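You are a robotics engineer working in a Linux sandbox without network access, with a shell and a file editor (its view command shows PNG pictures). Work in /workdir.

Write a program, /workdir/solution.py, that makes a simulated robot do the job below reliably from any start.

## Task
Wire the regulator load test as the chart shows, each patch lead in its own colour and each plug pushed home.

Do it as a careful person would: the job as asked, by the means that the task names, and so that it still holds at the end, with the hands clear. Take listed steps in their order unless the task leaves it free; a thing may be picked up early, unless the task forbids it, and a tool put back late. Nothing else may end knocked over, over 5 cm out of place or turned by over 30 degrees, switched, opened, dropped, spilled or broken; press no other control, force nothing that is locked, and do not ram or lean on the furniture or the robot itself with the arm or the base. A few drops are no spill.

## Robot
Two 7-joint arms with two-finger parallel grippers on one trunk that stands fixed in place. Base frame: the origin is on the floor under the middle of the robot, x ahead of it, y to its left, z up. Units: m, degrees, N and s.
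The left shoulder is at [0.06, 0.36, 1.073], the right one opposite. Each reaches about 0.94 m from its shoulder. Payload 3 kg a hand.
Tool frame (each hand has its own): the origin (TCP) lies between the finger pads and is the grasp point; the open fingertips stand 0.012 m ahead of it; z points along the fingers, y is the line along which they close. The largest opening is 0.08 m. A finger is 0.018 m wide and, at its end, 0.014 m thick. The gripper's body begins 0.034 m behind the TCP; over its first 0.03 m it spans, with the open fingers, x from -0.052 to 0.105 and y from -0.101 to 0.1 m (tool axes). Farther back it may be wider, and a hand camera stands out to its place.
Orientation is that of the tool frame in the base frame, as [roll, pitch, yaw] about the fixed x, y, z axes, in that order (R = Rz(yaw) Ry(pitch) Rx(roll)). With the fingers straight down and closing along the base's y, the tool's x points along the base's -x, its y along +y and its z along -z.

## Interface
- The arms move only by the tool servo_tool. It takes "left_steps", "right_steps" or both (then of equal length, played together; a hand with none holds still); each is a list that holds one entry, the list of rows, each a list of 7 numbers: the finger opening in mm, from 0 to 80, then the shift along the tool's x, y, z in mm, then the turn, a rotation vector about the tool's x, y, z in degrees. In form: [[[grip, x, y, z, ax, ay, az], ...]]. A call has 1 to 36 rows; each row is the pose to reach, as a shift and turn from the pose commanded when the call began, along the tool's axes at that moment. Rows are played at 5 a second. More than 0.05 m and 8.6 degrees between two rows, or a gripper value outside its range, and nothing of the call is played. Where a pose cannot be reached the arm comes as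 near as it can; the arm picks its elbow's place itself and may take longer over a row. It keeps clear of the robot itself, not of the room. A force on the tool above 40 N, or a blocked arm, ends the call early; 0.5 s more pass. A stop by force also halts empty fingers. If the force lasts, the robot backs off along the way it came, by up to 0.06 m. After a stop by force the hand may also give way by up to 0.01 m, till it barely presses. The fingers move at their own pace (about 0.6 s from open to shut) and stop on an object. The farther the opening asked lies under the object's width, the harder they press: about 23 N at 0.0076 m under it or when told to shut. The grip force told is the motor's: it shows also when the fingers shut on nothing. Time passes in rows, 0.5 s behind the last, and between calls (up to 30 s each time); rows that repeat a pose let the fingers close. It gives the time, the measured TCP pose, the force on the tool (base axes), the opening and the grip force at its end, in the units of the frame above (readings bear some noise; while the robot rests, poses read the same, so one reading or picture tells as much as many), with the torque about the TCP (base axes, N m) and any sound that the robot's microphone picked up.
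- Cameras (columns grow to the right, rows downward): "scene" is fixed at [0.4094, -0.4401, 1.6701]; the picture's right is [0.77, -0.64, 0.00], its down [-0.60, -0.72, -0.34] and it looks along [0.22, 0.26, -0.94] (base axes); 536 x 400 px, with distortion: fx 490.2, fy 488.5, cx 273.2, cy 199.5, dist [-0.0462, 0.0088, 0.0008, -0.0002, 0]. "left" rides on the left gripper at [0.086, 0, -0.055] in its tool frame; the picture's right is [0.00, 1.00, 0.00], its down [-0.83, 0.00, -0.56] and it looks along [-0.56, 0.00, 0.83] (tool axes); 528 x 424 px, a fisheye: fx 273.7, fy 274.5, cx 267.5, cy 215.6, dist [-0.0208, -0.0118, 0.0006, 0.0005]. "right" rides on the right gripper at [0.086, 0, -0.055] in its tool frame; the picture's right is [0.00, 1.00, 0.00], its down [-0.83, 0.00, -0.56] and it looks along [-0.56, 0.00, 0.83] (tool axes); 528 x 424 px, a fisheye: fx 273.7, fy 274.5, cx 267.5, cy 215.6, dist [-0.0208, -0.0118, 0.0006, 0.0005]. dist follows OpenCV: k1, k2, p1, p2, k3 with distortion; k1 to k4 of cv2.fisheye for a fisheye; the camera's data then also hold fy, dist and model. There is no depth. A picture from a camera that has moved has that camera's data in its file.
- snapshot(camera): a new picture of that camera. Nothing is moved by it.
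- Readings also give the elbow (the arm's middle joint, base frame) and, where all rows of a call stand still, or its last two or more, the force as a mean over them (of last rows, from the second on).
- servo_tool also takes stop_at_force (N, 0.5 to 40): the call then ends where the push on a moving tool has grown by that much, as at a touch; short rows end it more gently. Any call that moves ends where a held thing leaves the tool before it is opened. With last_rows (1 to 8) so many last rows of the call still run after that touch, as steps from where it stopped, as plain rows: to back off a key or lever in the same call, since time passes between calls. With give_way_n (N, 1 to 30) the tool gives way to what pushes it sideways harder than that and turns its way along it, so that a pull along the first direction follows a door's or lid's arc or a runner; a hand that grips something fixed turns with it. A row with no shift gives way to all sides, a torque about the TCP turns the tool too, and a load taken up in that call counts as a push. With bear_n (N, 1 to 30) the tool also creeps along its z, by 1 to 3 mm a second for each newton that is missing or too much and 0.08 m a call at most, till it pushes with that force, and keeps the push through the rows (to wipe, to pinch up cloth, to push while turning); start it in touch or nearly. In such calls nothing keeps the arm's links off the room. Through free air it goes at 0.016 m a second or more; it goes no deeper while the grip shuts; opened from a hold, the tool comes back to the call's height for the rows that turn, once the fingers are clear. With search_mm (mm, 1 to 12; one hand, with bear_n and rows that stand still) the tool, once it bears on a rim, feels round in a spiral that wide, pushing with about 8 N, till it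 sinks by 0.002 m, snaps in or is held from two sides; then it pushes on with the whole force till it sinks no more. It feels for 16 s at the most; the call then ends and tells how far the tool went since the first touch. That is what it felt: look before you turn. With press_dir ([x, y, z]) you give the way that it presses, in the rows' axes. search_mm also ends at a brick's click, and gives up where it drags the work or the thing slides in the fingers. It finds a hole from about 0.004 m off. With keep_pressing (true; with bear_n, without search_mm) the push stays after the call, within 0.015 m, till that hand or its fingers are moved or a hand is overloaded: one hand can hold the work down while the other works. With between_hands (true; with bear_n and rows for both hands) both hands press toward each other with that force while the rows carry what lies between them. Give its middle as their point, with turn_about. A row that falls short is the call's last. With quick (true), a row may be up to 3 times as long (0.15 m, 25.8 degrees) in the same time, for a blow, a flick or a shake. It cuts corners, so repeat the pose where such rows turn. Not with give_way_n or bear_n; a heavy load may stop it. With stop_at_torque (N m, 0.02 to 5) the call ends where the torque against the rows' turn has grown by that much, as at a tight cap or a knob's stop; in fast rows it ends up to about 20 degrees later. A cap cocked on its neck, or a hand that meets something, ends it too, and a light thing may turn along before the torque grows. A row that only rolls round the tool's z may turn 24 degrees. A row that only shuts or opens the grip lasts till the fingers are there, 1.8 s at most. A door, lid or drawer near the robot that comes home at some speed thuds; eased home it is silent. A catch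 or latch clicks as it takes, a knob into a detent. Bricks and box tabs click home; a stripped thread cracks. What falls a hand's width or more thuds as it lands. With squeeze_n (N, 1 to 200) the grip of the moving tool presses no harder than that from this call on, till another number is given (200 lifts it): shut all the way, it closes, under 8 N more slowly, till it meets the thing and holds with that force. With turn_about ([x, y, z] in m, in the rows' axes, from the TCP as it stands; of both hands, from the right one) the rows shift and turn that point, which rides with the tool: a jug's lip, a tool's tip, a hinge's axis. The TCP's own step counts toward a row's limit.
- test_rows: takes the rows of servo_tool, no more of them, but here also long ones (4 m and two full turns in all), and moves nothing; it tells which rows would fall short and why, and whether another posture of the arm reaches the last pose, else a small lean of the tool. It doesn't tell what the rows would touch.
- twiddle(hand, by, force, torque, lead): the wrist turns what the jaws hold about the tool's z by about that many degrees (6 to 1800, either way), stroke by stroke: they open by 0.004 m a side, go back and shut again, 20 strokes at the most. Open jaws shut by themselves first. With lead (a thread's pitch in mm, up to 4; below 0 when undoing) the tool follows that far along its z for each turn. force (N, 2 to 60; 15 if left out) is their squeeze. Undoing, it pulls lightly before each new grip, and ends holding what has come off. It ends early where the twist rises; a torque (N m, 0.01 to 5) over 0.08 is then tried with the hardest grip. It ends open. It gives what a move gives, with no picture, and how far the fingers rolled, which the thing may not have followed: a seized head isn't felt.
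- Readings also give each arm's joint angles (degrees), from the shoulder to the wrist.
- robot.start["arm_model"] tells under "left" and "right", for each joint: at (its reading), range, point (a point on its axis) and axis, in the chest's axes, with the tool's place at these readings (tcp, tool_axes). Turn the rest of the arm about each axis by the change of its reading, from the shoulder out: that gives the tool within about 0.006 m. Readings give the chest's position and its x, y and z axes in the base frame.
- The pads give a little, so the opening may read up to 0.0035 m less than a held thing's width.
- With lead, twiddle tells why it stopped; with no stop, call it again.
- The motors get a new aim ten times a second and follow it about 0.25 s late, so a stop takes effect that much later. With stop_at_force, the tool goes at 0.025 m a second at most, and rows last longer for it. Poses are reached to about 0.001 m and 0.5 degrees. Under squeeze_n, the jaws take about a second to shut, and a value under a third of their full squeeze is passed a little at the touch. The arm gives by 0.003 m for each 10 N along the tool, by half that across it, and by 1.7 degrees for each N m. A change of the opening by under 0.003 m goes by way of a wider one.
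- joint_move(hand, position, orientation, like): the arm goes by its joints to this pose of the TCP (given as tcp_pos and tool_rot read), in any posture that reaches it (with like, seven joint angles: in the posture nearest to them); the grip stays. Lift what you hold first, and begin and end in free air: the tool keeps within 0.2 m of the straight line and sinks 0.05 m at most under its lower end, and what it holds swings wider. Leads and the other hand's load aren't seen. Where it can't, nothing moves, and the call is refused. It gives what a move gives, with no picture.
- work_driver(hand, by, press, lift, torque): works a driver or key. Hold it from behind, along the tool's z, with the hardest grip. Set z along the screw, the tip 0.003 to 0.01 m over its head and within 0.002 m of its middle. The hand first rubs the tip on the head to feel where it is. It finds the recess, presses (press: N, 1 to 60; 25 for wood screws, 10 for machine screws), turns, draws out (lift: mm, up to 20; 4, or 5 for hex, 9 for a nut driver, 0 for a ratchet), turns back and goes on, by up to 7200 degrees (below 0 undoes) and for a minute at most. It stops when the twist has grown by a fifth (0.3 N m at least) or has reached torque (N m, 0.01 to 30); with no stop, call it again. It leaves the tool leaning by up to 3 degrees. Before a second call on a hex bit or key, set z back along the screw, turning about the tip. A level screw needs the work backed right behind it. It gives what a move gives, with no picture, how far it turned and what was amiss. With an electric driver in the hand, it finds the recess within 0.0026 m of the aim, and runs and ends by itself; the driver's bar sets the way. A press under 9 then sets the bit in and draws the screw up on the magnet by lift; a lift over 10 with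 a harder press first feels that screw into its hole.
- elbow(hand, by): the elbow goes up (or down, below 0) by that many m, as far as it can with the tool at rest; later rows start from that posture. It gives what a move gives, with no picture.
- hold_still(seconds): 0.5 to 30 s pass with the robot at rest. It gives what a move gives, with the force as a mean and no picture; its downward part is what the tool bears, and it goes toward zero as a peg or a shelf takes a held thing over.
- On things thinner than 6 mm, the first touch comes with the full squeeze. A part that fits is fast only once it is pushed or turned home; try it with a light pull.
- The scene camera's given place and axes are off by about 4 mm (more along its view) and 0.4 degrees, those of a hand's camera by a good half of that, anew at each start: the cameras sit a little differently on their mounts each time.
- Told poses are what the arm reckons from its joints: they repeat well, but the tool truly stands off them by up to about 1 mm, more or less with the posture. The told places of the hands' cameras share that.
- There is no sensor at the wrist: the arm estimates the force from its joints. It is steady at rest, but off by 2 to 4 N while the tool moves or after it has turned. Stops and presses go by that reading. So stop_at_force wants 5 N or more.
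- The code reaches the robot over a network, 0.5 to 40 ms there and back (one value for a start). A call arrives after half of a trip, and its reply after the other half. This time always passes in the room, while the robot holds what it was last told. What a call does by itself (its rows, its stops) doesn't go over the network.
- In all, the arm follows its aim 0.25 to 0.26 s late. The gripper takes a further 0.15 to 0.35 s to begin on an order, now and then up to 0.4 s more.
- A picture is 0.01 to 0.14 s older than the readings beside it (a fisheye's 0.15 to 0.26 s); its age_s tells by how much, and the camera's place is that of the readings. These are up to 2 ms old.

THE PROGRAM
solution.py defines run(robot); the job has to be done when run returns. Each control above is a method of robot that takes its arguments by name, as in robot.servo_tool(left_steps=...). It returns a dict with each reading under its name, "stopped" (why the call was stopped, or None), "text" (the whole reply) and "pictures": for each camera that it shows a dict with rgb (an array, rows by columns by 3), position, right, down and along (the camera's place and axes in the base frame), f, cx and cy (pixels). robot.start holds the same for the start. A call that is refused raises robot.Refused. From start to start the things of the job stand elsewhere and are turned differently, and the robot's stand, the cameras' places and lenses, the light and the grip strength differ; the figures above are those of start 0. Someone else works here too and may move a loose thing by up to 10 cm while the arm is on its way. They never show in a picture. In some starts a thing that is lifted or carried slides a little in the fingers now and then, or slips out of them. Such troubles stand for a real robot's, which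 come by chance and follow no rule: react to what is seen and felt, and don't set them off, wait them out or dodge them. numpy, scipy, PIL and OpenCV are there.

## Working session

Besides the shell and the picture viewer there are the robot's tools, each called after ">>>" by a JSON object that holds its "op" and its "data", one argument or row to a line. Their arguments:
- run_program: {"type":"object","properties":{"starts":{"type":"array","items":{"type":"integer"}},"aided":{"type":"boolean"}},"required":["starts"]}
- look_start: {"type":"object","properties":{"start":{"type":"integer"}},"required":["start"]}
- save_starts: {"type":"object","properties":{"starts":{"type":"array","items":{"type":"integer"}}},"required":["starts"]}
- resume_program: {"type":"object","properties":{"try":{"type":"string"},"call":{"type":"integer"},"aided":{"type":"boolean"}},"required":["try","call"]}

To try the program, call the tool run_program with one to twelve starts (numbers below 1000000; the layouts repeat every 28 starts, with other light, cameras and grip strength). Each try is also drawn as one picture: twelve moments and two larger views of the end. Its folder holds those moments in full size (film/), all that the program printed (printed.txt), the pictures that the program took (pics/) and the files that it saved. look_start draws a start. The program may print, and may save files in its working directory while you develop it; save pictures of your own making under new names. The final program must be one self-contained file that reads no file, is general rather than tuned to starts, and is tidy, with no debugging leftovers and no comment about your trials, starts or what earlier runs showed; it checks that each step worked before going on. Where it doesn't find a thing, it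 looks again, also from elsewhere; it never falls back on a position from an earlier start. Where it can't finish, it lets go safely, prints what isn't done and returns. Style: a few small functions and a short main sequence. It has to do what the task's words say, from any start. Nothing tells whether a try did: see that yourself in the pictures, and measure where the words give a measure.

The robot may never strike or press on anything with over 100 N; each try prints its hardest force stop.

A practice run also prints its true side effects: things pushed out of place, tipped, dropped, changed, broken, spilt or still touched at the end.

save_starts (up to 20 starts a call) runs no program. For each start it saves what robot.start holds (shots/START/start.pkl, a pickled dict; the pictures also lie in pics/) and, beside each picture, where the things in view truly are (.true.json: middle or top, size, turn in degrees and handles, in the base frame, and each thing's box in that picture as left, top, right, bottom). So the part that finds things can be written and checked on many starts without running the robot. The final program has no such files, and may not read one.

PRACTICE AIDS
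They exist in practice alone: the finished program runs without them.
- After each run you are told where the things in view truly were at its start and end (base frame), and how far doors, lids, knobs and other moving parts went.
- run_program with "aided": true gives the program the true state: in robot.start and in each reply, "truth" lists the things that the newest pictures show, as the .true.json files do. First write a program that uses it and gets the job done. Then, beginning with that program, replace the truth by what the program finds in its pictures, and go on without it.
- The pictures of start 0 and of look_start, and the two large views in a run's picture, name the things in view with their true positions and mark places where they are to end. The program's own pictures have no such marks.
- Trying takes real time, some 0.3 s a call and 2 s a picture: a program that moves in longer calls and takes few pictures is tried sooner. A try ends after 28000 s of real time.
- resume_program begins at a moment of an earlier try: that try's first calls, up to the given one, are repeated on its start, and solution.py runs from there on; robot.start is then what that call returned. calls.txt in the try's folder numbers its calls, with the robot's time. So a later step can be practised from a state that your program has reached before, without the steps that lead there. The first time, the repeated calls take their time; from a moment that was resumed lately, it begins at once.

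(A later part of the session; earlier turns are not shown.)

View /workdir/v/a.png

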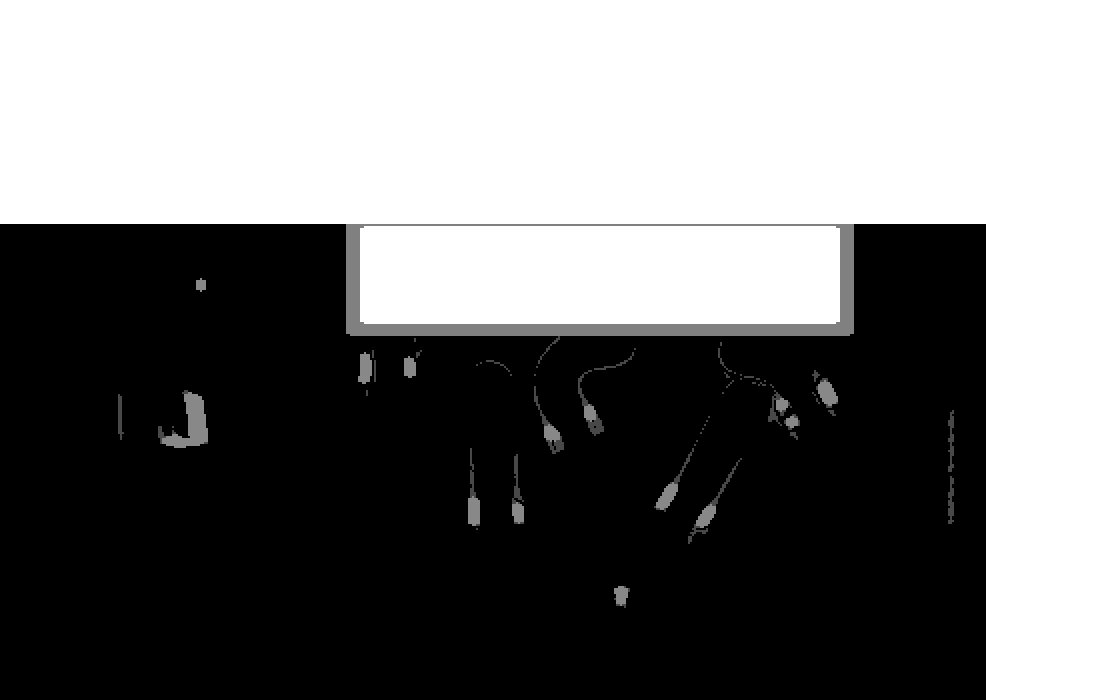

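```bash
cd /workdir && ls && wc -l main.py devtail.py && cat main.py
```

```text
cal0.npy
cam.py
devtail.py
kin.py
lib0.py
main.py
meas1.py
meas2.py
mk.sh
mont.py
pics
runs
sh.py
shots
solution.py
start0
t1.py
tr.py
v
  800 main.py
   60 devtail.py
  860 total
"""Wires the regulator load test with the right hand and its camera.

Each plug is found in two pictures and taken with the hand leaning over its lead, so that a quarter
turn stands it upright over its socket. A plug that can't be taken so is first laid where it can.
"""
from collections import Counter, namedtuple
from itertools import product

import cv2
import numpy as np
from scipy.optimize import least_squares
from scipy.spatial.transform import Rotation

# The chart: each lead's left and right socket, in the order of wiring.
CHART = {"black": ("SUPPLY -", "IN -"), "green": ("OUT +", "LOAD +"), "blue": ("OUT -", "LOAD -"),
         "red": ("METER A", "SUPPLY +"), "yellow": ("METER COM", "IN +")}
# Each socket's place to the left of the row's middle.
SOCKETS = {"METER A": 0.21, "METER COM": 0.17, "SUPPLY +": 0.11, "SUPPLY -": 0.07, "IN +": 0.01,
           "IN -": -0.03, "OUT -": -0.07, "OUT +": -0.11, "LOAD +": -0.17, "LOAD -": -0.21}
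RED_SOCKETS = ("METER A", "SUPPLY +", "IN +", "OUT +", "LOAD +")
TABLE, PANEL = 0.75, 0.788                           # heights of the table and of the sockets
FRONT_EDGE, RIGHT_EDGE, WALL = -0.29, -0.35, -0.40   # from the row's middle
PIN, RADIUS, LENGTH = 0.016, 0.006, 0.054            # of a plug
LEAN = 40                                            # between fingers and pin, for plugging in
SHOULDER = np.array([0.06, -0.36, 1.073])
UP = np.array([0.0, 0.0, 1.0])
CELL = 0.002                                         # of the maps of the bench

Plug = namedtuple("Plug", "tip axis")                # the axis points from the lead to the pin's tip
Grasp = namedtuple("Grasp", "cost pos rot gap")
rng = np.random.default_rng(0)


# ---------------------------------------------------------------- geometry

def unit(v):
    return v / np.maximum(np.linalg.norm(v, axis=-1, keepdims=True), 1e-9)


def turn(axes, degrees):
    return Rotation.from_euler(axes, degrees, degrees=True).as_matrix()


def attitude(yaw, tilt):
    """Tool axes; with no yaw, a tilt above zero points the fingers back toward the robot."""
    return turn("yz", [180 + tilt, yaw])


def direction(yaw, pitch):
    """A plug's axis; with no yaw, the pin points toward the robot, and down by the pitch."""
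    yaw, pitch = np.broadcast_arrays(np.radians(yaw), np.radians(pitch))
    return -np.stack([np.cos(yaw) * np.cos(pitch), np.sin(yaw) * np.cos(pitch), np.sin(pitch)], -1)


def yaw_pitch(axis):
    return np.degrees([np.arctan2(-axis[1], -axis[0]), np.arctan2(-axis[2], np.hypot(*axis[:2]))])


def wrap(degrees):
    return (degrees + 180) % 360 - 180


def middle(plug):
    return plug.tip - 0.029 * plug.axis


def lean(held):
    """The angle from the fingers to the pin of a plug that is given in the tool frame."""
    return np.degrees(np.arctan2(held.axis[..., 0], held.axis[..., 2]))


def lattice(xs, ys, zs):
    return np.stack(np.meshgrid(xs, ys, zs, indexing="ij"), -1)


def finger_drop(rot):
    """How far the fingertips' lowest edge is under the TCP."""
    return 0.009 * abs(rot[2, 0]) - 0.012 * rot[2, 2]


def hand_points(gap):
    """Points on the fingers, palm, wrist, camera and rear box, in the tool frame."""
    across = np.arange(-102, 103, 12)
    parts = [lattice([-20, 0, 20], across, -36), lattice([-26, 26], across, [-52, -68]),
             lattice([-33, 33], across, [-84, -100]),
             lattice([-46, 46], [-30, -10, 10, 30], [-102, -118, -134]),
             lattice([-50, 0, 50], [-50, 0, 50], [-160, -210, -270]),
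             lattice([-50, -39, -28], [-14, -7, 0, 7, 14], [-46, -52, -60, -74, -88]),
             lattice([80, 97], [-13, 0, 13], -48), lattice(112, [-13, 0, 13], -68)]
    for side in (-1, 1):
        parts.append(lattice(np.linspace(-9, 9, 7), side * (gap / 2 + np.linspace(0, 14, 6)), [12, 8, 3]))
        parts.append(lattice([-10, 10], side * (gap / 2 + 26), -22))
    return np.concatenate([part.reshape(-1, 3) for part in parts]) / 1000


def in_reach(pos, rot):
    """Whether the wrist of these poses is within the arm's length of the shoulder."""
    shoulder = (SHOULDER - pos) @ rot + [0, 0, 0.207]
    return np.hypot(np.hypot(shoulder[..., 0], shoulder[..., 1]) - 0.088, shoulder[..., 2]) < 0.70


# ---------------------------------------------------------------- pictures

class View:
    """A picture with its camera, the latter corrected by the shift and turn in `mount`."""

    def __init__(self, picture, mount=np.zeros(6)):
        self.picture = picture
        self.remount(mount)
        self.light = np.log(cv2.GaussianBlur(picture["rgb"].astype(np.float32), (0, 0), 0.6) + 8)
        r, g, b = cv2.split(self.light)
        hues = {"red": (r - np.maximum(g, b) - 0.15) / 0.6, "yellow": (np.minimum(r, g) - b - 0.2) / 0.7,
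                "green": (g - np.maximum(r, b) - 0.05) / 0.3, "blue": (b - np.maximum(r, g) - 0.3) / 0.45}
        self.colour = {name: np.clip(hue, 0, 1.2) for name, hue in hues.items()}
        value = self.light.max(2)
        dark = (np.float32(np.percentile(value, 75)) - value) / 0.7
        self.colour["black"] = np.maximum(dark - 1.5 * sum(self.colour.values()), 0)

    def remount(self, mount):
        axes = np.column_stack([self.picture[name] for name in ("right", "down", "along")])
        self.pos = self.picture["position"] + axes @ mount[:3]
        self.rot = axes @ Rotation.from_rotvec(mount[3:]).as_matrix()

    def project(self, points):
        """Columns and rows of points of the base frame."""
        lens, k = self.picture, [float(c) for c in self.picture["dist"]]
        x, y, z = np.moveaxis(((points - self.pos) @ self.rot).astype(np.float32), -1, 0)
        off = np.hypot(x, y) + 1e-9
        r = np.arctan2(off, z)
        if lens["model"] != "fisheye":
            r = np.tan(np.minimum(r, 1.0))
        scale = r * (1 + r * r * (k[0] + r * r * k[1])) / off
        if lens["model"] == "fisheye":
            scale += (r * r * r) ** 2 * r * (k[2] + r * r * k[3]) / off
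        return lens["cx"] + lens["f"] * scale * x, lens["cy"] + lens["fy"] * scale * y

    def sample(self, layer, points):
        """A layer's values at a 2-D array of points; NaN where they are out of the picture."""
        u, v = self.project(points)
        values = cv2.remap(layer, u.astype(np.float32), v.astype(np.float32), cv2.INTER_LINEAR)
        hidden = (u < 0) | (v < 0) | (u > layer.shape[1] - 1) | (v > layer.shape[0] - 1)
        if self.picture["model"] == "fisheye":
            hidden |= np.hypot(u - self.picture["cx"], v - self.picture["cy"]) > 0.99 * self.picture["f"]
        values[hidden] = np.nan
        return values


def disc(metres):
    size = int(metres / CELL) | 1
    return cv2.getStructuringElement(cv2.MORPH_ELLIPSE, (size, size))


def patches(view, colour, plane):
    """How much things narrower than 3 cm stand out in this colour on a plane; NaN where unseen."""
    flat = view.sample(view.colour[colour], plane)
    return flat - cv2.morphologyEx(np.nan_to_num(flat, nan=9), cv2.MORPH_OPEN, disc(0.03))


# Half a plug's outline, in mm: back from the tip, sideways, toward its rim, and the outward normal
# (sideways, forward).
BODY = np.array([[s, 6.2, 0, 1, 0] for s in (18, 21, 25, 30, 35, 40)]
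                + [[16, 3.2, 4.5, 0, 1], [16, 4.4, 3.4, 0, 1], [44, 4.7, 0, 0.8, -0.6],
                   [48, 2.9, 0, 1, 0], [52, 2.5, 0, 1, 0], [57, 1.9, 0, 1, 0]])
METAL = np.array([[s, 2, 0, 1, 0] for s in (2, 5, 8, 11)] + [[0, 0.6, 1, 0, 1]])


def outline(view, plugs, shape):
    """Points of the outlines that the plugs have in a view, and their normals."""
    back, side, rim, out, ahead = np.vstack([shape, shape * [1, -1, 1, -1, 1]]).T[..., None]
    tip, axis = plugs.tip[:, None], plugs.axis[:, None]
    sight = unit(tip - PIN * axis - view.pos)
    across = unit(np.cross(axis, sight))
    depth = np.cross(across, axis) * -np.sign(np.sum(axis * sight, -1, keepdims=True))
    return (tip + (side * across + rim * depth - back * axis) / 1000,
            out * across + ahead * np.cross(sight, across))


def likeness(view, colour, plugs):
    """From 0 to 1: how well the plugs fill a patch of their colour that ends at a bare pin."""
    points, normals = outline(view, plugs, BODY)
    spine = plugs.tip[:, None] - np.array([[3], [8], [23], [29], [35], [41]]) / 1000 * plugs.axis[:, None]
    inner, outer, spine = (view.sample(view.colour[colour], p)
                           for p in (points - 0.002 * normals, points + 0.0025 * normals, spine))
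    bare = spine[:, 2:].min(1) - spine[:, :2].mean(1)
    return 0.75 * np.clip(inner - outer, -0.3, 1).mean(1) + 0.25 * np.clip(bare, 0, 1)


def sharpness(view, colour, plugs):
    """How closely the plugs' outlines follow edges of the picture."""
    pixel = np.linalg.norm(plugs.tip[0] - view.pos) / view.picture["f"]
    points, normals = outline(view, plugs, np.vstack([BODY, METAL]))
    layers = np.dstack([view.light, view.colour[colour]])
    step = view.sample(layers, points - pixel * normals) - view.sample(layers, points + pixel * normals)
    edge = np.linalg.norm(step[..., :3], axis=-1)
    coloured = np.tile(np.arange(len(BODY) + len(METAL)) < len(BODY), 2)
    edge = np.where(coloured, 0.5 * edge + np.maximum(step[..., 3], 0), edge)
    return (edge / (edge + 0.6)).mean(1)


def over_views(measure, views, colour, plugs):
    """The mean of a measure over the views that show each plug."""
    values = np.array([measure(view, colour, plugs) for view in views])
    return np.nansum(values, 0) / (np.isfinite(values).sum(0) + 0.05)


def climb(score, best, spread, rounds=9, count=300):
    """The parameters that score best, by a narrowing random search."""
    centre, cov = best, np.diag(np.square(spread))
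    for _ in range(rounds):
        trials = np.vstack([best, rng.multivariate_normal(centre, cov, count, method="cholesky")])
        elite = trials[np.argsort(-score(trials))[:count // 10]]
        best, centre, cov = elite[0], elite.mean(0), 0.15 * cov + np.cov(elite.T)
    return best


def lying(params):
    """Plugs from rows of the body's middle, yaw and pitch."""
    axis = direction(params[..., 3], params[..., 4])
    return Plug(params[..., :3] + 0.029 * axis, axis)


def lowest(plugs):
    """The heights of the plugs' lowest points."""
    back, radius = np.array([[0, 0.017, 0.042, LENGTH], [0.002, RADIUS, RADIUS, 0.0025]])
    rise = plugs.axis[..., 2:]
    return (plugs.tip[..., 2:] - back * rise - radius * np.sqrt(1 - np.minimum(rise ** 2, 1))).min(-1)


def plausible(views, colour, params):
    """The likeness of plugs, a little less for those that don't rest on the table."""
    plugs = lying(params)
    height = lowest(plugs) - TABLE
    return (over_views(likeness, views, colour, plugs) - 40 * np.maximum(-height - 0.001, 0)
            - 0.05 * np.tanh(np.abs(height) / 0.01) - 0.0005 * np.abs(params[:, 4]))


def fit_plug(views, colour, guess, spread):
    """The plug near a guess that fits the views best, and its likeness in each view."""
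    def exact(params):
        return over_views(sharpness, views, colour, lying(params)) + 0.5 * plausible(views, colour, params)

    best = np.r_[middle(guess), yaw_pitch(guess.axis)]
    best = climb(lambda params: plausible(views, colour, params), best, [spread] * 3 + [10, 8], 5)
    best = climb(exact, best, [0.001] * 3 + [3, 5])
    return lying(best), np.array([likeness(view, colour, lying(best[None]))[0] for view in views])


def blobs(view, colour, plane):
    """Points of a plane behind which the view shows something of a plug's colour and width."""
    mask = (patches(view, colour, plane) > 0.5).astype(np.uint8)
    width = cv2.GaussianBlur(cv2.distanceTransform(mask, cv2.DIST_L2, 5), (0, 0), 1) * CELL
    while width.max() > 0.0035:
        row, col = np.unravel_index(width.argmax(), width.shape)
        cv2.circle(width, (int(col), int(row)), 6, 0, -1)
        yield plane[row, col]


def find_plugs(views, colour, bench, anywhere=False):
    """The loose plugs of a colour, likeliest first; on and behind the rig only if `anywhere`."""
    ways = np.array(list(product(range(0, 360, 15), (0, 20, 45, 70))))
    guesses = []
    for view in views:
        for spot in blobs(view, colour, bench.plane):
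            if not anywhere and not bench.in_front(spot):
                continue
            ray = (view.pos - spot) / (view.pos - spot)[2]
            places = spot + np.arange(0.002, 0.06 if anywhere else 0.025, 0.005)[:, None] * ray
            places = places[places[:, 2] > bench.lookup(bench.solid, places)]
            if len(places):
                params = np.array([np.r_[place, 0, 0] for place in places])[:, None] + np.pad(ways, [(0, 0), (3, 0)])
                params = params.reshape(-1, 5)
                scores = plausible(views, colour, params)
                guesses.append((scores.max(), lying(params[scores.argmax()])))
    found = []
    for score, guess in sorted(guesses, key=lambda item: -item[0])[:12]:
        if score > 0.25 and all(np.linalg.norm(middle(guess) - middle(p)) > 0.008 or guess.axis @ p.axis < 0.8 for _, p in found):
            plug, scores = fit_plug(views, colour, guess, 0.003)
            found.append((np.nansum(scores) / (np.isfinite(scores).sum() + 0.05), plug))
    plugs = []
    for score, plug in sorted(found, key=lambda item: -item[0]):
        print("  cand", colour, round(score, 2), middle(plug).round(4), yaw_pitch(plug.axis).round(1))  # DEV
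        if score > 0.5 and all(np.linalg.norm(middle(plug) - middle(p)) > 0.0105 for p in plugs + bench.seated()):
            plugs.append(plug)
    return plugs[:len(bench.vacant(colour))]


def fit_held(view, colour, hand, held):
    """The plug in the fingers as the picture shows it, in the tool frame."""
    def in_tool(params):
        angle = np.radians(lean(held) + params[..., 2])
        axis = np.stack([np.sin(angle), 0 * angle, np.cos(angle)], -1)
        shift = params[..., :1] * held.axis + params[..., 1:2] * np.cross(held.axis, [0, 1, 0])
        return Plug(held.tip + 0.032 * (axis - held.axis) + shift + params[..., 3:] * [0, 1, 0], axis)

    def score(params):
        tip, axis = in_tool(params)
        slide = np.sum((params / [0.002, 0.001, 2, 0.002]) ** 2, 1)
        return (over_views(sharpness, [view], colour, Plug(hand.pos + tip @ hand.rot.T, axis @ hand.rot.T))
                - 0.004 * np.log1p(slide))

    fits = np.array([climb(score, np.zeros(4), spread, 10, count) for spread, count
                     in (([0.001, 0.001, 2, 0.0005], 300), ([0.004, 0.003, 15, 0.0005], 1500))])
    best = fits[score(fits).argmax()]
    print("  held fit", (fits * [1000, 1000, 1, 1000]).round(1).tolist(), score(fits).round(3))  # DEV
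    return in_tool(best * [1, 1, 1, 0])


# ---------------------------------------------------------------- the bench
< truncated lines 332-507 >
...ight):
        if self.pos[2] < height - 0.005:
            self.move(np.r_[self.pos[:2], height], step=25)

    def holds(self):
        return 0.009 < self.gap < 0.0135

    def look(self):
        return View(self.robot.snapshot(camera=self.side)["pictures"][self.side], self.mount)


def look_from(hand, bench, x, y, z, yaw=0, tilt=15):
    """A view with the open hand at this pose of the bench's frame, or nearer if that is too far."""
    pos, rot = bench.world([x, y, z]), attitude(bench.yaw + yaw, tilt)
    while not in_reach(pos, rot):
        pos[:2] += 0.01 * unit((SHOULDER - pos)[:2])
    hand.move(pos, rot, grip=80)
    return hand.look()


def survey(robot, hand):
    """Finds the rig and calibrates the hand's camera on it; gives the bench and views of the table."""
    views = [View(picture) for picture in robot.start["pictures"].values()]
    for y in (-0.2, -0.4, 0.0):
        rough = spot_rig(views)
        views = [look_from(hand, rough, *pose) for pose in (
            (-0.14, -0.2, 0.95), (-0.14, 0, 0.95), (-0.14, 0.2, 0.95), (-0.05, 0.13, 0.89, 0, -35),
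            (-0.06, 0.06, 0.89, -35, 0), (-0.06, -0.1, 0.89, 35, 0), (-0.05, -0.1, 0.89, 0, -35))]
        fit = calibrate(views, rough)
        if fit:
            bench, hand.mount = fit
            return bench, views[:3]
        hand.move(np.array([0.55, y, 1.08]), attitude(0, 0))
        views = [hand.look(), View(robot.snapshot(camera="scene")["pictures"]["scene"])]
    return None, []


def seek(hand, bench, colour, near):
    """Looks for a lead's loose plugs: near a point first, then all over the bench."""
    first = np.clip(bench.local(near)[1], -0.19, 0.25)
    for x, y, z in ((-0.13, first, 0.93), (-0.14, -0.17, 0.97), (-0.14, 0.2, 0.97), (-0.03, first, 0.98), (-0.2, 0, 0.97)):
        sides = sorted((y - 0.06, y + 0.06), key=lambda side: abs(side - bench.local(hand.pos)[1]))
        views = [look_from(hand, bench, x, side, z) for side in sides]
        bench.note_clutter(views)
        plugs = find_plugs(views, colour, bench) or find_plugs(views, colour, bench, anywhere=True)
        if plugs:
            return plugs
    return []


# ---------------------------------------------------------------- taking and laying down

def in_tool(plug, pos, rot):
    """A plug in the tool frame, once the fingers have shut on it at this pose."""
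    axis = unit(plug.axis @ rot * [1, 0, 1])
    return Plug((middle(plug) - pos) @ rot * [1, 0, 1] + 0.029 * axis, axis)


def pluggable(held):
    """Whether a plug that is held so can go home with the fingers clear of the panel."""
    proud = held.tip @ held.axis - PIN - held.axis @ [0.009, 0, 0.012]
    return 20 < lean(held) < LEAN + 6 and 0.0005 < proud < 0.014


def leaning_pose(plug):
    """The pose that takes a plug ready for plugging in."""
    yaw, pitch = yaw_pitch(plug.axis)
    rot = attitude(yaw, 90 - LEAN - pitch)
    pos = plug.tip - 0.035 * plug.axis + 0.007 * np.cross(rot[:, 1], plug.axis)
    pos[..., 2] = np.maximum(pos[..., 2], TABLE + finger_drop(rot))
    return pos, rot


def crowding(bench, clutter, points):
    """How deep, in mm summed over the points, the hand reaches into plugs and leads."""
    return 1000 * np.maximum(bench.lookup(clutter, points) - points[..., 2], 0).sum(-1)


def grasps(bench, colour, plug, leaning=True):
    """The ways to take a plug, best first; leaning grasps come before those that only shift it."""
    yaw, pitch = yaw_pitch(plug.axis)
    options = []
    if leaning and pitch > -2:
        options += [Grasp(cost, *leaning_pose(plug), gap) for cost, gap in ((0, 22), (0.2, 18))]
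    for skew, flip, tilt, back in product((0, -25, 25, -50, 50), (0, 180), (0, 20, -20), (0.029, 0.022, 0.037)):
        rot = attitude(yaw + skew + flip, tilt)
        pos = plug.tip - back * plug.axis - 0.005 * rot[:, 2]
        pos[2] = max(pos[2], TABLE + (0.002 if tilt else 0.0035) + finger_drop(rot))
        cost = 2 + abs(skew) / 25 + flip / 180 + abs(tilt) / 60 + 40 * abs(back - 0.029)
        gap = 20 + 30 * abs(plug.axis @ rot[:, 1])
        options += [Grasp(cost, pos, rot, gap), Grasp(cost + 0.3, pos, rot, gap - 4)]
    obstacles, clutter, free = bench.obstacles(), bench.clutter_round(colour, plug), []
    for cost, pos, rot, gap in options:
        points = pos + hand_points(gap) @ rot.T
        if (in_reach(pos, rot) and -110 < np.degrees(np.arctan2(-rot[0, 1], rot[1, 1])) < 170
                and np.all(points[:, 2] > bench.lookup(obstacles, points))):
            swept = np.vstack([points, pos + hand_points(14) @ rot.T])
            free.append(Grasp(cost + crowding(bench, clutter, swept) / 12, pos, rot, gap))
    return sorted(free, key=lambda grasp: grasp.cost)


def best_grasp(hand, bench, colour, plug, leaning):
    options = grasps(bench, colour, plug, leaning)[:12]
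    return next((g for g in options if hand.reaches((g.pos + 0.06 * UP, g.rot), (g.pos, g.rot))), None)


def look_closely(hand, bench, colour, plug, grasp):
    """Measures a plug from beside and from over its grasp; None if it is no longer there."""
    aside = grasp.rot[:, 1] * np.sign(grasp.rot[:, 1] @ (bench.world([-0.3, -0.1, TABLE]) - grasp.pos))
    hand.move(grasp.pos + 0.06 * aside + 0.085 * UP, grasp.rot, grip=50)
    views = [hand.look()]
    hand.move(grasp.pos + 0.06 * UP, grasp.rot)
    hand.move(grasp.pos + 0.025 * UP, grasp.rot, step=20)
    views.append(hand.look())
    plug, scores = fit_plug(views, colour, plug, 0.003)
    print("  close", colour, scores.round(2), middle(plug).round(4), yaw_pitch(plug.axis).round(1))  # DEV
    if not np.all(scores > 0.35):
        return None
    yaw, pitch = yaw_pitch(plug.axis)
    if abs(pitch) < 5 and middle(plug)[2] < TABLE + RADIUS + 0.002:
        sight = middle(plug) - views[1].pos
        plug = lying(np.r_[views[1].pos + sight * (TABLE + RADIUS - views[1].pos[2]) / sight[2], yaw, 0])
    return plug


def pick(hand, bench, colour, plug, leaning):
    """Takes a plug; gives its place in the tool frame, or None with the hand open and raised."""
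    for _ in range(3):
        grasp = best_grasp(hand, bench, colour, plug, leaning)
        if grasp is None:
            break
        print("  grasp", round(grasp.cost, 2), grasp.pos.round(4), round(grasp.gap), round(lean(in_tool(plug, grasp.pos, grasp.rot))))  # DEV
        row = hand.row(grasp.pos + 0.025 * UP, grasp.rot)
        if np.linalg.norm(row[:3]) < 12 and np.linalg.norm(row[3:]) < 12:
            held = close_on(hand, plug, grasp)
            if held:
                return held
            break
        hand.rise(grasp.pos[2] + 0.085)
        plug = look_closely(hand, bench, colour, plug, grasp)
        if plug is None:
            break
    hand.rise(0.87)
    return None


def close_on(hand, plug, grasp):
    """Lowers the fingers round a plug, onto the table if they need all its height, and shuts them."""
    touch = grasp.pos[2] - finger_drop(grasp.rot) < TABLE + 0.001
    hand.move(grasp.pos + 0.016 * UP, grasp.rot, grip=grasp.gap, step=4)
    stopped = hand.move(grasp.pos - 0.004 * touch * UP, grasp.rot, step=3, stop_at_force=8)
    short = hand.pos[2] - grasp.pos[2]
    if short > (0.002 if touch else 0.004):
        return None
    hand.set_grip(0)
    if not hand.holds():
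        hand.set_grip(grasp.gap)
        return None
    return in_tool(plug, hand.pos - short * UP * bool(touch and stopped), hand.rot)


def clear_places(bench, colour, plug):
    """Places on the table from which a plug can be taken for plugging in, best first."""
    anchors = [bench.socket(name) for name in CHART[colour] if name in bench.plugged]
    obstacles, own = cv2.dilate(bench.obstacles(), disc(0.03)), bench.clutter[colour]
    own[own < TABLE + 0.01] = 0
    clutter = cv2.dilate(bench.clutter_round(colour, plug), disc(0.012))
    spots = bench.world(lattice(np.arange(FRONT_EDGE + 0.05, -0.1, 0.012), np.arange(-0.25, 0.3, 0.012),
                                TABLE + RADIUS).reshape(-1, 3))
    places = []
    for yaw in bench.yaw + np.array([0, -15, 15, -30, 30, -45, 45]):
        axis = direction(yaw, 0)
        pos, rot = leaning_pose(Plug(spots + 0.029 * axis, axis))
        points = pos[:, None] + hand_points(22) @ rot.T
        bed = spots[:, None] + np.arange(-0.04, 0.03, 0.002)[:, None] * axis - RADIUS * UP
        cost = (np.log1p(crowding(bench, clutter, points) + crowding(bench, clutter, bed)) / 50
                + np.linalg.norm(spots - middle(plug), axis=1) / 2 + abs(yaw - bench.yaw) / 2000)
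        fits = in_reach(pos - 0.012 * axis, rot) & np.all(points[..., 2] > bench.lookup(obstacles, points), 1)
        for anchor in anchors:
            lead = (spots - 0.025 * axis - anchor)[:, :2]
            fits &= np.linalg.norm(lead, axis=1) < 0.19
            cost += 0.2 * (1 - unit(lead) @ axis[:2])
        places += [(c, Plug(spot + 0.029 * axis, axis)) for c, spot in zip(cost[fits], spots[fits])]
    return [place for _, place in sorted(places, key=lambda item: item[0])]


def laying_pose(held, place):
    """The pose that lays the held plug on a place, as flat as the hand can."""
    yaw, angle = yaw_pitch(place.axis)[0], lean(held)
    if angle < -20:
        rot = attitude(min(yaw + 180, 170), np.clip(-90 - angle, -20, 45))
    else:
        rot = attitude(yaw, np.clip(90 - angle, -20, 45))
    plug = Plug(rot @ held.tip, rot @ held.axis)
    pos = middle(place) - middle(plug)
    pos[2] = TABLE + 0.001 + max(-lowest(plug), finger_drop(rot))
    return pos, rot


def lay_down(hand, bench, colour, held, origin):
    """Lays the held plug on a clear place, lets go and rises; gives where it now lies."""
    hand.rise(0.83)
    poses = [laying_pose(held, place) for place in clear_places(bench, colour, origin)[:60:4]]
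    pos, rot = next((pose for pose in poses if hand.reaches((pose[0] + 0.05 * UP, pose[1]), pose)),
                    laying_pose(held, origin))
    print("  lay", pos.round(3), Rotation.from_matrix(rot).as_euler("xyz", degrees=True).round())  # DEV
    hand.move(np.r_[pos[:2], hand.pos[2]], rot, step=25)
    hand.move(pos + 0.014 * UP, rot, step=20)
    hand.move(pos, rot, step=4, stop_at_force=8)
    hand.set_grip(22)
    hand.rise(0.87)
    return pos


# ---------------------------------------------------------------- plugging in

def over_socket(bench, name, held, height, before=0.0):
    """The pose that holds the plug upright, its tip this far over and before a socket."""
    rot = attitude(bench.yaw, -min(lean(held), LEAN + 1))
    return bench.world([-before, SOCKETS[name], PANEL + height]) - rot @ held.tip, rot


def push_home(hand, bench, name, held):
    """Feels the pin into the socket and only then pushes; tells whether the plug snapped home."""
    def depth():
        return PANEL - (hand.pos + hand.rot @ held.tip)[2]

    for height in (0.005, 0.003):
        hand.move(*over_socket(bench, name, held, height), step=5)
    hand.heard = ""
    hand.move(*over_socket(bench, name, held, -0.008), step=2.5, stop_at_force=9)
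    print("  depth", round(depth() * 1000, 1))  # DEV
    if -0.003 < depth() < 0.004:
        hand.press(6, 4)
        print("  searched", round(depth() * 1000, 1))  # DEV
    if depth() > 0.004:
        hand.move(hand.pos - (PIN + 0.007 - depth()) * UP, step=2, stop_at_force=24)
        print("  pushed", round(depth() * 1000, 1), hand.heard, ((hand.pos + hand.rot @ held.tip - bench.socket(name)) * 1000).round(1))  # DEV
    return "snap" in hand.heard


def plug_in(hand, bench, colour, name, held):
    """Carries the held plug to its socket and seats it; gives the plug if it is still in the hand."""
    hand.rise(0.82)
    pos, rot = over_socket(bench, name, held, 0.025, 0.13)
    here = bench.local(hand.pos)
    hand.move(bench.world([min(here[0], -0.12), np.clip(here[1], -0.25, 0.25), 0.84]), attitude(bench.yaw, 10), step=25)
    hand.move(pos, attitude(bench.yaw, -10), step=25)
    hand.move(*over_socket(bench, name, held, 0.015), step=20)
    for _ in range(3):
        if not hand.holds():
            break
        held = fit_held(hand.look(), colour, hand, held)
        if not pluggable(held):
            break
        if not hand.reaches(over_socket(bench, name, held, -PIN)):
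            hand.raise_elbow()
        if push_home(hand, bench, name, held):
            bench.plugged.add(name)
            hand.set_grip(20)
            hand.move(hand.pos + bench.rot @ [-0.045, 0, 0.03], step=12)
            break
        hand.move(*over_socket(bench, name, held, 0.015), step=8)
    hand.move(bench.world([-0.11, SOCKETS[name], 0.87]), attitude(bench.yaw, -20), step=25)
    return held if hand.holds() else None


def socket_for(bench, colour, plug, plugs):
    """The left plug of a lead goes to its left socket, so that the lead isn't twisted."""
    vacant = bench.vacant(colour)
    left = np.cross(sum(p.axis for p in plugs), UP)
    return vacant[0] if all(middle(plug) @ left >= middle(p) @ left for p in plugs) else vacant[-1]


def advance(hand, bench, colour, places, setbacks):
    """Takes one loose plug of a lead and plugs it in or lays it better; tells whether it went in."""
    plugs = seek(hand, bench, colour, places[colour])
    leaning = setbacks % 3 != 2
    ranked = [(options[0].cost, k) for k, plug in enumerate(plugs) if (options := grasps(bench, colour, plug, leaning))]
    print(colour, "ranked", ranked)  # DEV
    if not ranked:
        return False
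    plug = plugs[min(ranked)[1]]
    name, places[colour] = socket_for(bench, colour, plug, plugs), middle(plug)
    held = pick(hand, bench, colour, plug, leaning)
    if held and pluggable(held):
        held, places[colour] = plug_in(hand, bench, colour, name, held), bench.socket(name)
    if held:
        places[colour] = lay_down(hand, bench, colour, held, plug)
    print("==", colour, name, name in bench.plugged)  # DEV
    return name in bench.plugged


def wire(hand, bench, views):
    """Works through the leads; one that keeps failing waits till the others have had their turn."""
    bench.note_clutter(views)
    places = {colour: np.mean([middle(plug) for plug in find_plugs(views, colour, bench)] or [bench.origin], 0)
              for colour in CHART}
    setbacks = Counter()
    while todo := [colour for colour in CHART if bench.vacant(colour) and setbacks[colour] < 4]:
        colour = min(todo, key=lambda lead: setbacks[lead] // 4)
        went_in = advance(hand, bench, colour, places, setbacks[colour])
        setbacks[colour] = 0 if went_in else setbacks[colour] + 1


def run(robot):
    Hand(robot, "left").move(np.array([0.38, 0.5, 1.1]), attitude(0, 0))
    hand = Hand(robot, "right")
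    bench, views = survey(robot, hand)
    if bench is None:
        print("Not done: the test rig wasn't found.")
        return
    wire(hand, bench, views)
    look_from(hand, bench, -0.16, 0, 0.95, 0, -15)
    for colour in CHART:
        for name in bench.vacant(colour):
            print(f"Not done: the {colour} lead isn't plugged into {name}.")
```

```bash
cd /workdir && cat devtail.py mk.sh sh.py t1.py tr.py mont.py
```

```text
# ---- development logging
import builtins, pickle, time as _time, traceback
_LOG = []
_OUT = open("log.txt", "w")
def print(*a):
    builtins.print(*a, file=_OUT, flush=True)
    if str(a[0]).startswith(("Not done", "SUM")): builtins.print(*a)
class _Proxy:
    def __init__(s, robot):
        s.r = robot; s.start = robot.start; s.Refused = robot.Refused; s.n = 0; s.last = robot.start; s.truth = []
    def __getattr__(s, name):
        def call(**kw):
            r = getattr(s.r, name)(**kw); s.n += 1
            if "right_tcp_pos" in r:
                s.last = r
                o = {k: v for k, v in kw.items() if "steps" not in k and k != "press_dir"}
                print("    #%d t%.0f" % (s.n, r["time_s"]), name[:5], r["right_tcp_pos"], r["right_tool_rot"], "F", r["right_contact_force"], "gap", r["right_finger_gap"], "q", [round(x) for x in r["right_joint angles"]], o or "", r.get("heard", ""), (r["stopped"] or "")[:90], [l for l in r["text"].split("\n") if "short" in l] or "")
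            elif name == "snapshot":
                p = r["pictures"][kw["camera"]]
                s.truth = [t for t in r.get("truth", []) if "plug" in t["name"]]
                _LOG.append(dict(n=s.n, pic={k: v for k, v in p.items() if k != "rgb"}, truth=r.get("truth"), pos=s.last["right_tcp_pos"], rot=s.last["right_tool_rot"], gap=s.last["right_finger_gap"]))
                print("    #%d snap %d" % (s.n, len(_LOG) - 1))
            elif "short" in r["text"]:
                print("    #%d" % s.n, r["text"][:170])
            return r
        return call
def _near(colour, c):
    T = [t for t in _P.truth if t["name"].startswith(colour)]
    return min(T, key=lambda t: np.linalg.norm(np.array(t["centre"]) - c)) if T else None
def _report(tag, colour, plug):
    c = plug.tip - 0.027 * plug.axis; t = _near(colour, c)
    if t: print("  TRUE", tag, colour, "err", ((c - t["centre"]) * 1000).round(1), "pitch %.1f true %d" % (yaw_pitch(plug.axis)[1], 90 - t["tilt"]), "yaw %.1f true %.0f" % (yaw_pitch(plug.axis)[0], t["yaw"] + 90))
_fit_held, _look_closely, _run, _survey = fit_held, look_closely, run, survey
def fit_held(view, colour, hand, held):
    out = _fit_held(view, colour, hand, held)
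    _LOG[-1].update(held=tuple(held), colour=colour)
    for tag, h in (("prior", held), ("held", out)):
        if h: _report(tag, colour, Plug(hand.pos + hand.rot @ h.tip, hand.rot @ h.axis))
    return out
def look_closely(hand, bench, colour, plug, grasp):
    out = _look_closely(hand, bench, colour, plug, grasp)
    _LOG[-1].update(close=tuple(plug), colour=colour)
    _report("far", colour, plug)
    if out: _report("close", colour, out)
    return out
_META = {}
def survey(robot, hand):
    out = _survey(robot, hand)
    _META.update(mount=hand.mount, bench=(*out[0].origin[:2], out[0].yaw))
    return out
def run(robot):
    global _P
    _P = _Proxy(robot); t0 = _time.process_time()
    try: _run(_P)
    except Exception: print("SUM crash", traceback.format_exc())
    _P.snapshot(camera="scene")
    print("SUM cpu %.0f calls %d pics %d" % (_time.process_time() - t0, _P.n, len(_LOG)))
    pickle.dump((_META, _LOG), open("log.pkl", "wb"))
cat main.py devtail.py > solution.py
import sys,glob,os
from mont import *
d=sorted(glob.glob('runs/'+sys.argv[1]+'*'))[-1]
fs=sorted(glob.glob(d+'/pics/*.png'))
a,b=int(sys.argv[2]),int(sys.argv[3]); cols=int(sys.argv[4]) if len(sys.argv)>4 else 4; sc=float(sys.argv[5]) if len(sys.argv)>5 else 0.85
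fs=[f for f in fs if a<=int(os.path.basename(f).split('_')[0])<=b]
ims=[cv2.imread(f) if 'scene' in f else cv2.imread(f)[::-1,::-1].copy() for f in fs]
mont(ims,'v/a.png',cols,sc,[os.path.basename(f)[:-4] for f in fs]); print(d,len(fs))
import main as M, numpy as np, json, cv2, time
from tr import *
def pic(f):
    p=json.load(open(f.replace('.png','.json'))); p={k:(np.array(v) if isinstance(v,list) else v) for k,v in p.items()}; p['rgb']=cv2.imread(f)[...,::-1].copy(); return p
t=time.time()
rough=M.spot_rig([M.View(p) for p in start(0)['pictures'].values()]); print(rough.origin,rough.yaw,time.time()-t)
d='runs/004_start0/pics/'
V=[M.View(pic(d+n+'_right.png')) for n in ['004','006','008','020','023','025','027','041']]
b,m=M.calibrate(V,rough); print(time.time()-t)
W=[V[0],V[1],V[2],V[7]]
b.note_clutter(W); print(time.time()-t)
for c in M.CHART:
    ps=M.find_plugs(W,c,b); print(time.time()-t)
    for p in ps: print(c,(p.tip-0.027*p.axis).round(4),[(round(g.cost,2),round(g.gap)) for g in M.grasps(b,c,p)[:3]])
print(time.time()-t)
print([(M.middle(p).round(3),M.yaw_pitch(p.axis)) for p in M.clear_places(b,'yellow',ps[0])[:3]],time.time()-t)
cv2.imwrite('v/a.png',cv2.resize(np.clip((np.maximum(np.max(list(b.clutter.values()),0),b.obstacles())-0.745)*8000,0,255)[::-1,::-1].astype(np.uint8),None,fx=2,fy=2,interpolation=0))
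import json,pickle,numpy as np
def truth(i):
    T={}
    for c in ['scene','left','right']:
        for t in json.load(open(f'shots/{i}/pics/000_{c}.true.json'))['things']:
            T[(t['name'],tuple(t.get('centre',t.get('top',[0]))))]=t
    return list(T.values())
def start(i): return pickle.load(open(f'shots/{i}/start.pkl','rb'))
import sys,cv2,numpy as np
def mont(files,out,cols,scale=1.0,labels=None):
    ims=[cv2.imread(f) if isinstance(f,str) else f for f in files]
    h=max(i.shape[0] for i in ims);w=max(i.shape[1] for i in ims)
    rows=(len(ims)+cols-1)//cols
    M=np.zeros((rows*h,cols*w,3),np.uint8)
    for k,i in enumerate(ims):
        M[(k//cols)*h:(k//cols)*h+i.shape[0],(k%cols)*w:(k%cols)*w+i.shape[1]]=i
        if labels: cv2.putText(M,str(labels[k]),((k%cols)*w+5,(k//cols)*h+20),0,0.6,(0,0,255),2)
    if scale!=1: M=cv2.resize(M,None,fx=scale,fy=scale,interpolation=cv2.INTER_CUBIC if scale>1 else cv2.INTER_AREA)
    cv2.imwrite(out,M)
```

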